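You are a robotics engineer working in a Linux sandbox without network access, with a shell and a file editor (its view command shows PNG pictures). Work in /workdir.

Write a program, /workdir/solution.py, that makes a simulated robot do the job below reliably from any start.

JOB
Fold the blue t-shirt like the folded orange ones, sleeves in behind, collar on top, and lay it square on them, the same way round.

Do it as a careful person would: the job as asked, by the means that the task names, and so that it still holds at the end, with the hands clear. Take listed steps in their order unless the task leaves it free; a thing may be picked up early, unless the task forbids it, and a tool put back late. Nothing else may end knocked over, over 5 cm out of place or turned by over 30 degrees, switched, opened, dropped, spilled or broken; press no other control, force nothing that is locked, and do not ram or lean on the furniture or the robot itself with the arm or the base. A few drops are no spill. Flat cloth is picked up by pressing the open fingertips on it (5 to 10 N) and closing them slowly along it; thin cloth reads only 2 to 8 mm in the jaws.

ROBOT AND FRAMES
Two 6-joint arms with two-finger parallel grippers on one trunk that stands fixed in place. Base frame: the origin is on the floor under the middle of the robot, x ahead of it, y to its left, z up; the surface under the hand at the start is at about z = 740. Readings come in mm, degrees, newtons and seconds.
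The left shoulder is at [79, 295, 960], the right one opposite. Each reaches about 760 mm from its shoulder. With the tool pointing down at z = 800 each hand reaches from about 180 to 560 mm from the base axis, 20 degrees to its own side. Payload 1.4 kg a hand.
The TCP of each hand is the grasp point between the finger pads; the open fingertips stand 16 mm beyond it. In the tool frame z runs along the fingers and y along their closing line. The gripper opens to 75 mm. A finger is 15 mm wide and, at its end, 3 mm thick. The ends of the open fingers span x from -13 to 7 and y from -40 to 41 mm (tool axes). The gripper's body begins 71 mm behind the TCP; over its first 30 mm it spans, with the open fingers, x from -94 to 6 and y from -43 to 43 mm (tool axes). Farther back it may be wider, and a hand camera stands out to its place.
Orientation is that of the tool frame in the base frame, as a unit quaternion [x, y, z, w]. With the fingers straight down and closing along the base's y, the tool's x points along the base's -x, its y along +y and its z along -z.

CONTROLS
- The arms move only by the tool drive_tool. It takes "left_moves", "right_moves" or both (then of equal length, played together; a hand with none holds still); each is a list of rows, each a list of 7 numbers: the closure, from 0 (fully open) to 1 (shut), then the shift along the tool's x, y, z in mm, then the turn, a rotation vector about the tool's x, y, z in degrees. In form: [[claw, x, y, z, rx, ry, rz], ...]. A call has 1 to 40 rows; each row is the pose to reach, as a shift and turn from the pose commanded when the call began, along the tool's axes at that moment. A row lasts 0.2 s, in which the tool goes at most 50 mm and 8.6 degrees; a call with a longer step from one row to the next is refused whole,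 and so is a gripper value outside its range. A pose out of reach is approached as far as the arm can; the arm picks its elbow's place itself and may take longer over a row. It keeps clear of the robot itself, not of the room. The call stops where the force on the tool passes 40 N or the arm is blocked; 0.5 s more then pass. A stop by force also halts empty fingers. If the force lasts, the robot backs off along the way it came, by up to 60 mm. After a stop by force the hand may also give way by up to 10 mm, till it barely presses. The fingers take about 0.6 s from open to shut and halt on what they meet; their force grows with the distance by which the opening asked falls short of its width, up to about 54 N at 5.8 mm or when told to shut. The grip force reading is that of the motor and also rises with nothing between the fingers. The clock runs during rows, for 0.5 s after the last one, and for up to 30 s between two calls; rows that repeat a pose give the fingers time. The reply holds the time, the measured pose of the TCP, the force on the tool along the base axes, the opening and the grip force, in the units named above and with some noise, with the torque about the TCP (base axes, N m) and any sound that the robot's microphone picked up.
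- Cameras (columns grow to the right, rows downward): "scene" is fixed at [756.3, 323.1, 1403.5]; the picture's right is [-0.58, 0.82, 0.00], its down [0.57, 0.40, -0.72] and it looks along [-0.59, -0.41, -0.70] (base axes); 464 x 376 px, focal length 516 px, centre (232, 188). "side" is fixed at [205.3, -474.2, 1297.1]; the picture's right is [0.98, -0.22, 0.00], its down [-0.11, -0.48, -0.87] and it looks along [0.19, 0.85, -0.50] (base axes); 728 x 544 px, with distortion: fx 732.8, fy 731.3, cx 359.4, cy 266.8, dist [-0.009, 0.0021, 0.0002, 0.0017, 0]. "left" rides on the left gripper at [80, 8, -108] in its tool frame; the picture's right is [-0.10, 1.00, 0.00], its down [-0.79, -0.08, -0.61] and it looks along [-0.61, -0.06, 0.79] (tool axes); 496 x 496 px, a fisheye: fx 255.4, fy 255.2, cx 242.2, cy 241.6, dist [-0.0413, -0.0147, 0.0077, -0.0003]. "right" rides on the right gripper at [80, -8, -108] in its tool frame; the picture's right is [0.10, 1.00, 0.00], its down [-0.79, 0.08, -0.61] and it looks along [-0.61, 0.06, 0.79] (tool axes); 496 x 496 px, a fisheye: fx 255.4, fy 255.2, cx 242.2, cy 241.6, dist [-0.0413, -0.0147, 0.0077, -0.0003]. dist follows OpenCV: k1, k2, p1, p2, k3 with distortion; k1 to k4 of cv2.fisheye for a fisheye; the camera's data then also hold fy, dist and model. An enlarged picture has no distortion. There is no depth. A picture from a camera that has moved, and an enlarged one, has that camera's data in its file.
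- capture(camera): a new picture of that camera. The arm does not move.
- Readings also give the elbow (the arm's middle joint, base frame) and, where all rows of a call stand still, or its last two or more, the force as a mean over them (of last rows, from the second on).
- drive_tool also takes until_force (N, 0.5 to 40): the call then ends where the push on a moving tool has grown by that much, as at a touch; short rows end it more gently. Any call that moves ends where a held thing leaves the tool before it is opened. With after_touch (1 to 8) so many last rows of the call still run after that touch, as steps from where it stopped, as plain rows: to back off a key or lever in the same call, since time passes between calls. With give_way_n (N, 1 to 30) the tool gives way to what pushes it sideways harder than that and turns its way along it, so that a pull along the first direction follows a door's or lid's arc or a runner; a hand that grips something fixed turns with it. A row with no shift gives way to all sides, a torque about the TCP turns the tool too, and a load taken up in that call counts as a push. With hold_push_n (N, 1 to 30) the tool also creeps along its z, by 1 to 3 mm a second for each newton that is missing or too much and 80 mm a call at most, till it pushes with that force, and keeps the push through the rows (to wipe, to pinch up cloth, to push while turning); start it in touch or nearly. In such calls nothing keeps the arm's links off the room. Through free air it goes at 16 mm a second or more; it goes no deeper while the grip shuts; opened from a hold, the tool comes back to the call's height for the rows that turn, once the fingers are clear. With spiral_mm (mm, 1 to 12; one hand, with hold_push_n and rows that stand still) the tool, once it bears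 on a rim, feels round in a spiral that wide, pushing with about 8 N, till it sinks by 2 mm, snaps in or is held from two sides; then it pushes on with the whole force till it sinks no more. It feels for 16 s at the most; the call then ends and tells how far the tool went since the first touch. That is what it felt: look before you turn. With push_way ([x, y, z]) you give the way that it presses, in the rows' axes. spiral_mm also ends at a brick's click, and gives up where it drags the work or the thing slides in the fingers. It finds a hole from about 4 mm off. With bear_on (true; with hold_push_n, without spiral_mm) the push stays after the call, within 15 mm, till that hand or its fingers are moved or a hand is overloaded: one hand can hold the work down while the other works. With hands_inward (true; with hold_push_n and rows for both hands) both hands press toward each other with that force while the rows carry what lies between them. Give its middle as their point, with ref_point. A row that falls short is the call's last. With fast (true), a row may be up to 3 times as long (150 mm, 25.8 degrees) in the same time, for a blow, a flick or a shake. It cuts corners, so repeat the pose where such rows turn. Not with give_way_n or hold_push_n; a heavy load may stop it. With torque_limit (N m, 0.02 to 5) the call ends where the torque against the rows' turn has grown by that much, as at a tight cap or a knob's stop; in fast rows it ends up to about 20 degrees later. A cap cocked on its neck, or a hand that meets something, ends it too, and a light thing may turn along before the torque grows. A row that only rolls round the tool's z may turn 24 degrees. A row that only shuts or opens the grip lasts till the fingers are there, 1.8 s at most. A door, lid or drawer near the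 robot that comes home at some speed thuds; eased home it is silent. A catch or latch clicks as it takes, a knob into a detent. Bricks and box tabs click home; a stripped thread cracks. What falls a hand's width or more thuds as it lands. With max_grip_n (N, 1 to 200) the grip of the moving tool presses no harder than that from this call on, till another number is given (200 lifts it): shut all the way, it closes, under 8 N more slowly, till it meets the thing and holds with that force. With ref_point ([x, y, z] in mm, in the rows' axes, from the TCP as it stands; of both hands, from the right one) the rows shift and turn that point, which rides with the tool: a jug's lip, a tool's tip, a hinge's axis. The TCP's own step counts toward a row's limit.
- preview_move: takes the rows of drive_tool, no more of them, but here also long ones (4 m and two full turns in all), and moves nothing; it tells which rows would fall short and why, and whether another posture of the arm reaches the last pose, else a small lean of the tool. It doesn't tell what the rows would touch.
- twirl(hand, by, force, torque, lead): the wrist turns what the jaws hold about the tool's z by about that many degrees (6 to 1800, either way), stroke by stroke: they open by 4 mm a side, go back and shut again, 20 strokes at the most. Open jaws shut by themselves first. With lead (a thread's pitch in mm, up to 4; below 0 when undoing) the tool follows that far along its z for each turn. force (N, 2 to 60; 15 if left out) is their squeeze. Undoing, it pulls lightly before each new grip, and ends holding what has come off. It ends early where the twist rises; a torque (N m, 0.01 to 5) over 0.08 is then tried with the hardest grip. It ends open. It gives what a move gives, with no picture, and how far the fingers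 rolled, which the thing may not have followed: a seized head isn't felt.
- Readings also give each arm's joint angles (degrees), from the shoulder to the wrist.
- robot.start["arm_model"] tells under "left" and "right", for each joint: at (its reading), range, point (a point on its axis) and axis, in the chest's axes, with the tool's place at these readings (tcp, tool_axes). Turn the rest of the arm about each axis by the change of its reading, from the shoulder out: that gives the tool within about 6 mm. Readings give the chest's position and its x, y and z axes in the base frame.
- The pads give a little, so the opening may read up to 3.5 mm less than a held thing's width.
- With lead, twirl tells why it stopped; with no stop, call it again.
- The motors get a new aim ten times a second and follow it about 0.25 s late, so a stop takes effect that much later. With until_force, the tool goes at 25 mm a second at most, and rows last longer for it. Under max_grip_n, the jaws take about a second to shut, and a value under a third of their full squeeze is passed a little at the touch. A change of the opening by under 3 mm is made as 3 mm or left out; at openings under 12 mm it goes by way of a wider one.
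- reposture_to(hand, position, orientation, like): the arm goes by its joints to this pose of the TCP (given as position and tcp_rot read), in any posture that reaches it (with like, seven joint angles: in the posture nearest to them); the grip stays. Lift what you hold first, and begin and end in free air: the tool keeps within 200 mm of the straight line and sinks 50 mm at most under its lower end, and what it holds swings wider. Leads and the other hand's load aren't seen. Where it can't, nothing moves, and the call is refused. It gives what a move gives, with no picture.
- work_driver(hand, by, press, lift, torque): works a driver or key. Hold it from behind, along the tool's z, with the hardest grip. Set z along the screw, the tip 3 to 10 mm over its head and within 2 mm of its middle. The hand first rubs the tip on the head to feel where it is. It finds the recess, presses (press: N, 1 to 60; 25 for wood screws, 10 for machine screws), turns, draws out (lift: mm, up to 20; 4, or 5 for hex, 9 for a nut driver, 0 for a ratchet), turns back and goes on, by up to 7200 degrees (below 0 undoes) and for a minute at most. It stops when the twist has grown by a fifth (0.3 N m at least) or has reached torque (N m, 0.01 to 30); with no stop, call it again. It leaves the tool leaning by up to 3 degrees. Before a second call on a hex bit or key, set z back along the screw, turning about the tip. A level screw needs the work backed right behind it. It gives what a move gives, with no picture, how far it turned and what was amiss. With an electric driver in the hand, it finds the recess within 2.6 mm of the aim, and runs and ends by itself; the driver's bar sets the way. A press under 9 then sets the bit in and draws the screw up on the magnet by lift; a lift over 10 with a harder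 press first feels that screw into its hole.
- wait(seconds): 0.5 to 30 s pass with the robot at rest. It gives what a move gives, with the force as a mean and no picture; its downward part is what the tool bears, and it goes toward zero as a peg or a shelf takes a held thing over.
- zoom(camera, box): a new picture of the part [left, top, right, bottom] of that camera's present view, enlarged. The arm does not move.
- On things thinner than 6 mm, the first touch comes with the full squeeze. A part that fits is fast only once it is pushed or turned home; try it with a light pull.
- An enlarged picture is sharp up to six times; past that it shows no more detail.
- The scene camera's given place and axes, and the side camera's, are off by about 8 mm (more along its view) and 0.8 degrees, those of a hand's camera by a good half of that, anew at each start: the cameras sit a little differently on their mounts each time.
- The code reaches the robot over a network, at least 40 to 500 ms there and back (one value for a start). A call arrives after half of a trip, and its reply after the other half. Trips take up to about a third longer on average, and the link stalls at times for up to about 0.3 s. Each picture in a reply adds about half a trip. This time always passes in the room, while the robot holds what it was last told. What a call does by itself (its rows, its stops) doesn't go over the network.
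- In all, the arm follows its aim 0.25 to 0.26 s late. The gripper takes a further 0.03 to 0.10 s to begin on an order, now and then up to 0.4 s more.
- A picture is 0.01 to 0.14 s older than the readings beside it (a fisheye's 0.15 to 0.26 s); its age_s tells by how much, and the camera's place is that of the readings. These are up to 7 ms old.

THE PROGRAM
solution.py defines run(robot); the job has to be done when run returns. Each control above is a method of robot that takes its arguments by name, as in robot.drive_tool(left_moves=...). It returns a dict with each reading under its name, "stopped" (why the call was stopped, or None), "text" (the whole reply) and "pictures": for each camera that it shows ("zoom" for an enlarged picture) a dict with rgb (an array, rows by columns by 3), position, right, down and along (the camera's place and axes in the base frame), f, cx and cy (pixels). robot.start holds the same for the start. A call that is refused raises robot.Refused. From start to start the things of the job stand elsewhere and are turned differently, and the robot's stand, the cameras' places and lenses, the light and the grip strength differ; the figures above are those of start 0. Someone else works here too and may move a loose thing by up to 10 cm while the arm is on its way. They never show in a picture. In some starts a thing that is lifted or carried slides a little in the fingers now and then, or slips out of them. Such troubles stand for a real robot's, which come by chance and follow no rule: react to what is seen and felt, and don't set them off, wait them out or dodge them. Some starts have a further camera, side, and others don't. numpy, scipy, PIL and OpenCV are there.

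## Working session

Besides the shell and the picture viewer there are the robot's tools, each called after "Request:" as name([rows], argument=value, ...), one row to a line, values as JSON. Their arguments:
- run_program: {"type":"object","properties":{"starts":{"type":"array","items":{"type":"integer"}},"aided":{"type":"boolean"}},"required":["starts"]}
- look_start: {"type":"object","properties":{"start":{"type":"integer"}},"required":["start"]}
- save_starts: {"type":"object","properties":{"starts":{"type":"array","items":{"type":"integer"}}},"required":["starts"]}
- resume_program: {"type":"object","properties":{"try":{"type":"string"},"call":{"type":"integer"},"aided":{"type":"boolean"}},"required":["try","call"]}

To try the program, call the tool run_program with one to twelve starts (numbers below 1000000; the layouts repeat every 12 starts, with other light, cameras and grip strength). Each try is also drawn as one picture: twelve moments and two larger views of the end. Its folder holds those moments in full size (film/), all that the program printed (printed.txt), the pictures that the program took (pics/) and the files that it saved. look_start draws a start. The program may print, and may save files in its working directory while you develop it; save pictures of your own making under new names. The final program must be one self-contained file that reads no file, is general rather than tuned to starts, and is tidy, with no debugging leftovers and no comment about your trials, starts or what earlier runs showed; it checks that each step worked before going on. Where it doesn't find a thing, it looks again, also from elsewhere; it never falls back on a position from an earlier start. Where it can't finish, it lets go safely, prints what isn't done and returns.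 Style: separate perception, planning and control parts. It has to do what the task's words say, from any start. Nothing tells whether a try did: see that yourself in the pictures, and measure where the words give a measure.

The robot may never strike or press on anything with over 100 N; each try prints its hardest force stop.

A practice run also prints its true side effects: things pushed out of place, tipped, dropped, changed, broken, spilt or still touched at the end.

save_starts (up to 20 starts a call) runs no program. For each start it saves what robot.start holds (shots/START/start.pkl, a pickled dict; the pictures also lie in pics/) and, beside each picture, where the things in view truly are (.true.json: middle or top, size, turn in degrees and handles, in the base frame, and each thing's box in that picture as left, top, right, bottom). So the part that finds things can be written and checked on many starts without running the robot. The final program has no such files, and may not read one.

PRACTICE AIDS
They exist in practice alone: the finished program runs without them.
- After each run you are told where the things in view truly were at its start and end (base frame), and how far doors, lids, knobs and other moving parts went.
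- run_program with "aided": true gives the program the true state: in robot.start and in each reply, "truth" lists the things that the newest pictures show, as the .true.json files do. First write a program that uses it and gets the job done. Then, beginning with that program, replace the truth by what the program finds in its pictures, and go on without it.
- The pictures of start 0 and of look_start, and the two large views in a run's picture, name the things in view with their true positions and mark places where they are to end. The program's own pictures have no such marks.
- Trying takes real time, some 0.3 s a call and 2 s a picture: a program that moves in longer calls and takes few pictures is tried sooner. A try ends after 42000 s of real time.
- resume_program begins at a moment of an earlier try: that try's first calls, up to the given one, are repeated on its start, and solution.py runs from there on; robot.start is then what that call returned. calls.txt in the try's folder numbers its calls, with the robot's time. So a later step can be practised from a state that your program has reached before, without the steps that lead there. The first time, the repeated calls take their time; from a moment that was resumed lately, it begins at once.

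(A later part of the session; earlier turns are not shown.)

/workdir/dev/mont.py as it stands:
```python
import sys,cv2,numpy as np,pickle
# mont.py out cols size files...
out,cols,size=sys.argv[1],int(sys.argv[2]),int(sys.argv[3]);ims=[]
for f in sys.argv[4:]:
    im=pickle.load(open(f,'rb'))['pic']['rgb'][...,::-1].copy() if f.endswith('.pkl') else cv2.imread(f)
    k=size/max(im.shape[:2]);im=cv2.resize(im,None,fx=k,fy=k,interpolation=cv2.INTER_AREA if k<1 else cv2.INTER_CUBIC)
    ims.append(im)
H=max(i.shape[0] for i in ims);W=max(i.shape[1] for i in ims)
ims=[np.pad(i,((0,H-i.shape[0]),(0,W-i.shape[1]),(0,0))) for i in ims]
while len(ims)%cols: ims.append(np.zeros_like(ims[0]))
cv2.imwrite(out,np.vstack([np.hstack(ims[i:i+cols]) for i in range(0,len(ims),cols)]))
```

View /tmp/m.png

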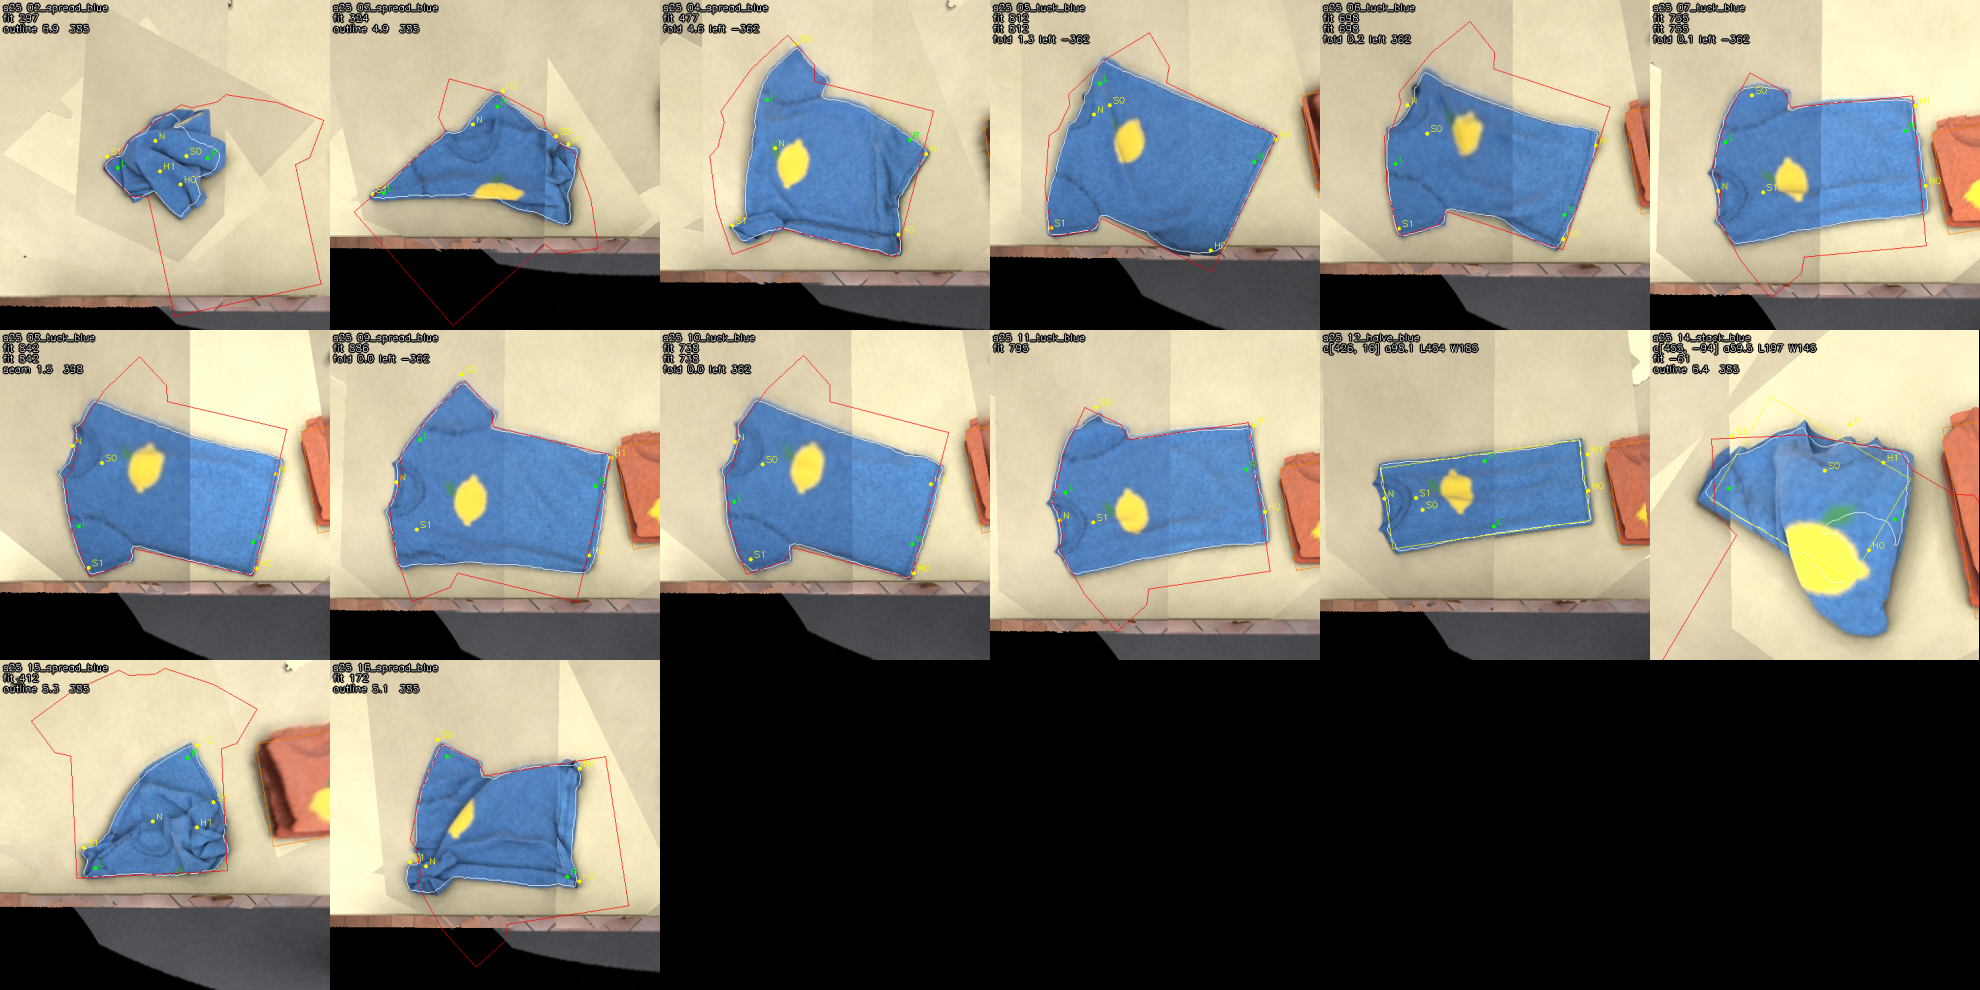

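View /tmp/m3.png

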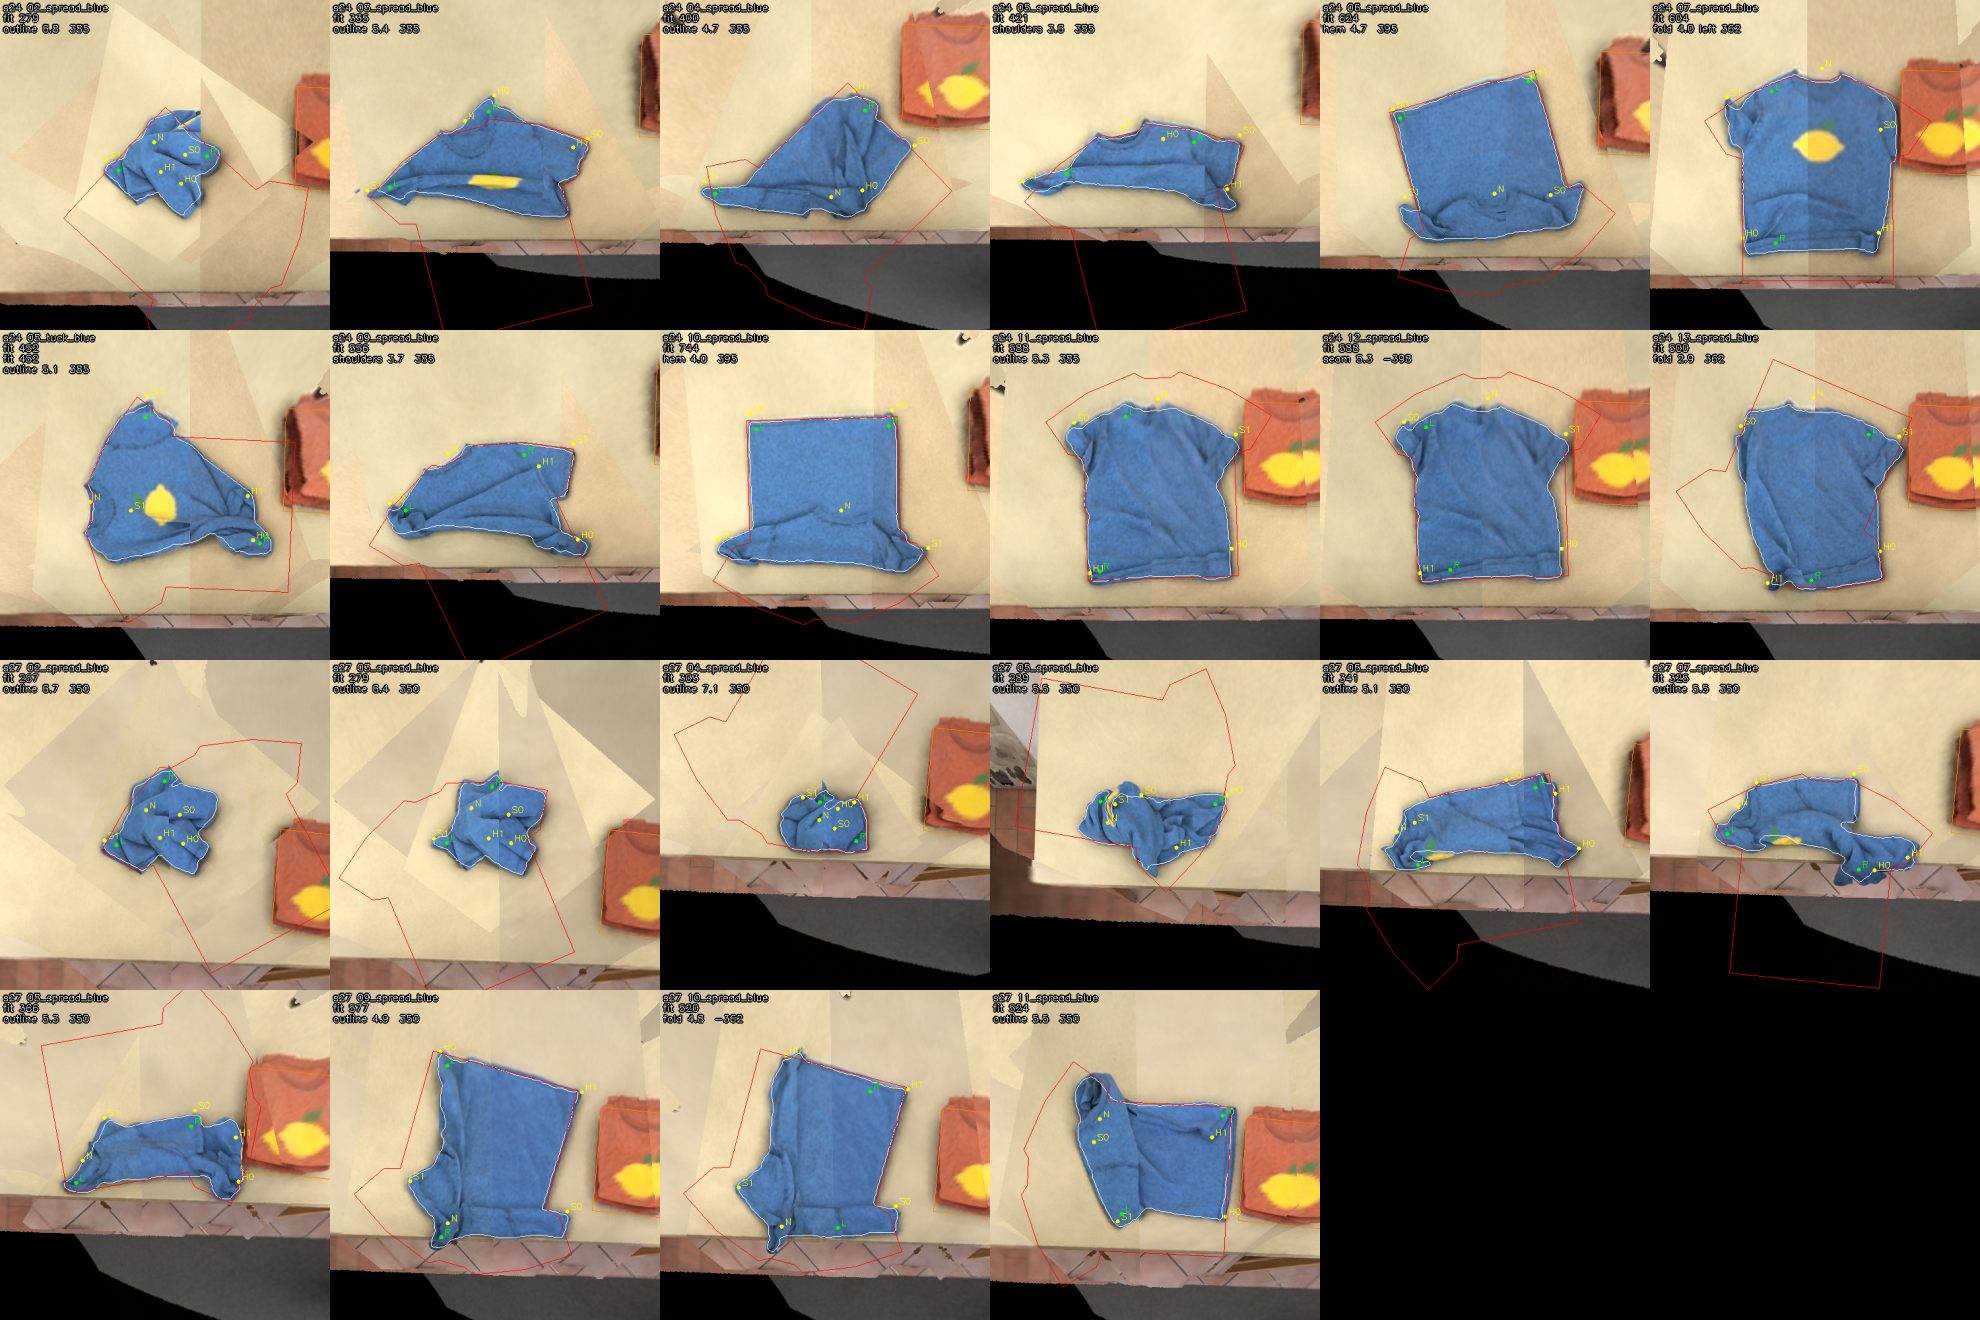

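```bash
cd /workdir/runs; for s in 25 26 31 34 35; do echo == $s; grep -m1 -A22 'STEP halve' 018_start$s/log.txt | grep -v 'capture\|zoom\|LOOK' | cut -c1-260 | head -12; done; python3 ../dev/mont.py /tmp/m.png 5 390 018_start{26,31,34}/top_*halve*
```

```text
== 25
>> STEP halve call 166 t 243.2
#168 drive_tool t=245.8 real=2/3511 rows=9 {'fast': True} L [246, 171, 1125] F[0, 1, -2] w39.4 R [253, -176, 1124] F[-2, 0, -3] w40.1 
>> box c[426, 16] a98.1 L454 W185 ragged 8 -7
>> packet lay [300, -80] 0.0 238 12.5 [270, 270]
#174 drive_tool t=260.0 real=131/3652 rows=37 {'fast': True} L [347, -10, 760] F[0, -3, 9] w12.6 R [508, 35, 772] F[2, 5, 1] w5.4 
>> pinch ('l', [353, -2, 8, 30], 'err', [-1, 0, 2], 12.6) ('r', [502, 19, 8, 30], 'err', [3, 12, 8], 5.4)
#176 drive_tool t=267.9 real=158/3817 rows=34 {'fast': True} L [247, -49, 888] F[-2, 0, 9] w40.8 R [270, -180, 840] F[4, -1, -14] w39.4 
>> STEP stack call 176 t 267.9
#178 drive_tool t=269.9 real=9/3831 rows=6 {'fast': True} L [244, 167, 1125] F[0, 1, 0] w40.5 R [236, -335, 1097] F[-1, 1, -2] w39.4 
>> pile c[432, -378] a9.8 L235 W208
#182 drive_tool t=272.5 real=1/3835 rows=5 {'fast': True} L [244, 169, 1124] F[0, -1, -2] w40.5 R [261, -176, 1126] F[0, -1, 0] w39.4 
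== 26
>> STEP halve call 176 t 233.1
#178 drive_tool t=235.6 real=2/3651 rows=9 {'fast': True} L [242, 179, 1116] F[0, 0, -1] w40.3 R [241, -177, 1116] F[1, -2, -1] w39.5 
>> box c[482, -24] a94.5 L451 W190 ragged 16 -6
>> packet lay [480, -120] -5.0 238 3.3 [270, 270]
#184 drive_tool t=249.5 real=138/3800 rows=37 {'fast': True} L [393, -42, 756] F[-2, -2, 7] w12.3 R [553, -24, 761] F[-3, -3, 1] w4.8 
>> pinch ('l', [405, -35, 5, 30], 'err', [0, -13, 5], 12.3) ('r', [557, -23, 5, 30], 'err', [7, 0, 8], 4.8)
#186 drive_tool t=253.7 real=97/3905 rows=34 {'fast': True} L [715, -54, 1002] F[0, 0, 1] w0.0 R [696, -223, 978] F[-1, 1, -1] w4.4 stopped in row 15 (left hand): the held thing left the tool; the commanded pose is now the measured one
    TEXT stopped in row 15 (left hand): the held thing left the tool; the commanded pose is now the measured one
>> PRINT halve: stopped in row 15 (left hand): the held thing left the tool; the commanded pose is now the measured one
>> SET DOWN Traceback (most recent call last):
  File "/workdir/dev/sol.py", line 1555, in play
    self._drive(moves, bool(fast), aims, rows[len(moves[0]) - 1])
== 31
>> STEP halve call 205 t 341.0
#207 drive_tool t=344.1 real=2/4935 rows=9 {'fast': True} L [250, 183, 1124] F[-1, 1, -2] w39.8 R [239, -185, 1116] F[0, 0, -2] w40.3 
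>> box c[390, 68] a-80.0 L447 W181 ragged 16 -5
>> packet lay [420, -80] -5.0 238 7.7 [90, 90]
#213 drive_tool t=360.4 real=139/5087 rows=36 {'fast': True} L [476, 80, 764] F[5, -2, 1] w5.3 R [316, 50, 757] F[-2, -1, 10] w0.0 
>> pinch ('l', [465, 89, 10, 0], 'err', [13, 2, 3], 5.3) ('r', [317, 63, 10, 20], 'err', [-2, 7, 5], 0.0)
>> PRINT halve: a pinch came up empty
>> SET DOWN Traceback (most recent call last):
  File "/workdir/dev/trial.py", line 67, in pinch
    try: super().pinch(poses,*a)
         ~~~~~~~~~~~~~^^^^^^^^^^
  File "/workdir/dev/sol.py", line 1676, in pinch
== 34
>> STEP halve call 104 t 139.5
#106 drive_tool t=141.7 real=1/2055 rows=7 {'fast': True} L [262, 192, 1128] F[-1, 2, -2] w40.2 R [247, -173, 1126] F[-1, 0, -2] w39.7 
>> box c[407, 65] a92.8 L449 W187 ragged 17 -6
>> packet lay [320, 240] 20.0 238 5.9 [270, 280]
#112 drive_tool t=154.1 real=84/2150 rows=37 {'fast': True} L [327, 46, 780] F[-5, 2, 4] w55.1 R [498, 78, 772] F[7, 3, 0] w4.1 
    TEXT left hand out of reach, approached as far as the arm can: row 28 (row 28: the arm would meet the other arm; short by 8.0 mm and 2.0 degrees)
>> pinch ('l', [328, 54, 3, 20], 'err', [-3, -3, 22], 55.1) ('r', [483, 61, 13, 20], 'err', [15, 3, 5], 4.1)
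>> PRINT halve: a hand fell short
>> SET DOWN Traceback (most recent call last):
  File "/workdir/dev/sol.py", line 1555, in play
    self._drive(moves, bool(fast), aims, rows[len(moves[0]) - 1])
    ~~~~~~~~~~~^^^^^^^^^^^^^^^^^^^^^^^^^^^^^^^^^^^^^^^^^^^^^^^^^^
== 35
>> STEP halve call 137 t 186.1
#139 drive_tool t=188.7 real=2/2666 rows=9 {'fast': True} L [272, 210, 1128] F[1, 0, 1] w39.8 R [248, -186, 1125] F[-1, -1, -2] w39.8 
>> box c[406, 122] a-83.5 L451 W182 ragged 12 -11
>> packet lay [560, 40] -10.0 214 2.0 [80, 100]
#145 drive_tool t=202.1 real=141/2818 rows=36 {'fast': True} L [486, 132, 763] F[0, 0, 1] w4.4 R [331, 105, 762] F[0, -1, 7] w3.6 
>> pinch ('l', [476, 137, -3, 0], 'err', [0, 0, 2], 4.4) ('r', [329, 120, 17, 25], 'err', [-1, -8, 0], 3.6)
#147 drive_tool t=210.9 real=194/3022 rows=39 {'fast': True} L [514, 122, 867] F[10, -4, 1] w40.2 R [473, -50, 871] F[9, 5, 1] w40.3 
>> STEP stack call 147 t 210.9
#149 drive_tool t=213.1 real=1/3024 rows=7 {'fast': True} L [262, 208, 1127] F[-2, 1, -5] w40.2 R [353, -295, 1096] F[2, 0, 0] w40.3 
>> pile c[551, -280] a-20.4 L232 W201
#153 drive_tool t=215.3 real=1/3028 rows=4 {'fast': True} L [265, 208, 1126] F[-1, 0, -1] w40.2 R [262, -205, 1120] F[1, 0, 2] w40.3 
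```

View /tmp/m.png

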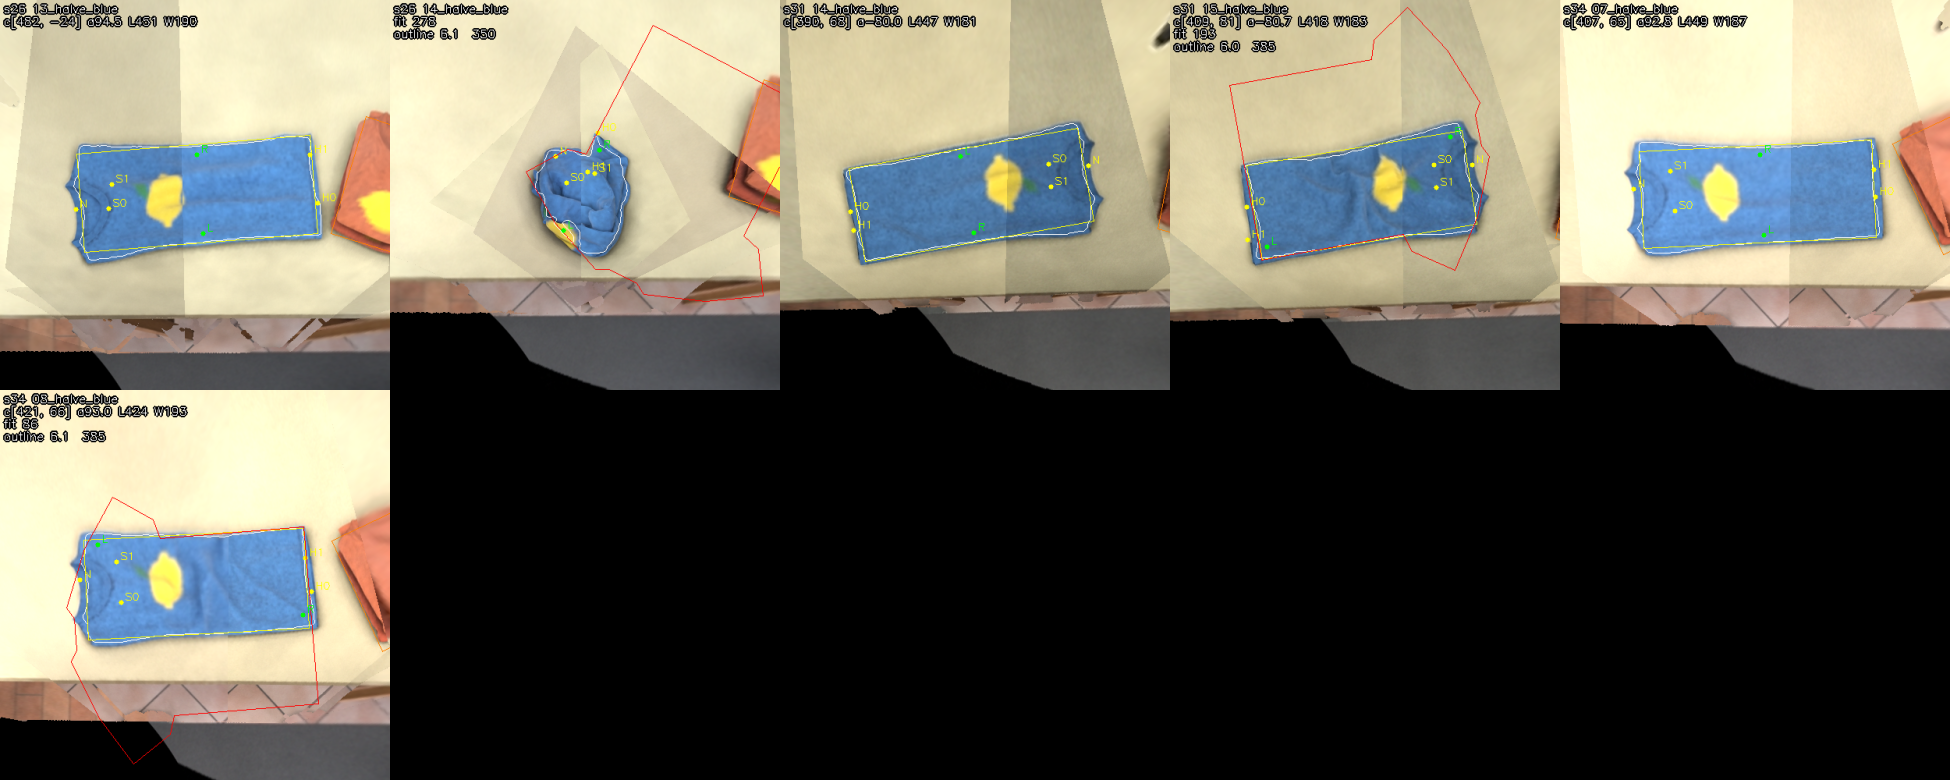

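```bash
cd /workdir && wc -l src/*.py && ls runs | tail -30
```

```text
  175 src/a_base.py
  293 src/b_vision.py
  104 src/c_survey.py
  107 src/c_tshirt.py
  257 src/d_plan.py
  187 src/e_legs.py
  347 src/f_steps.py
   97 src/g_control.py
  241 src/h_job.py
 1808 total
013_start7
013_start8
013_start9
014_start3
015_start3
016_start3
017_start24
017_start25
017_start26
017_start27
017_start28
017_start29
017_start30
017_start31
017_start32
017_start33
017_start34
017_start35
018_start24
018_start25
018_start26
018_start27
018_start28
018_start29
018_start30
018_start31
018_start32
018_start33
018_start34
018_start35
```

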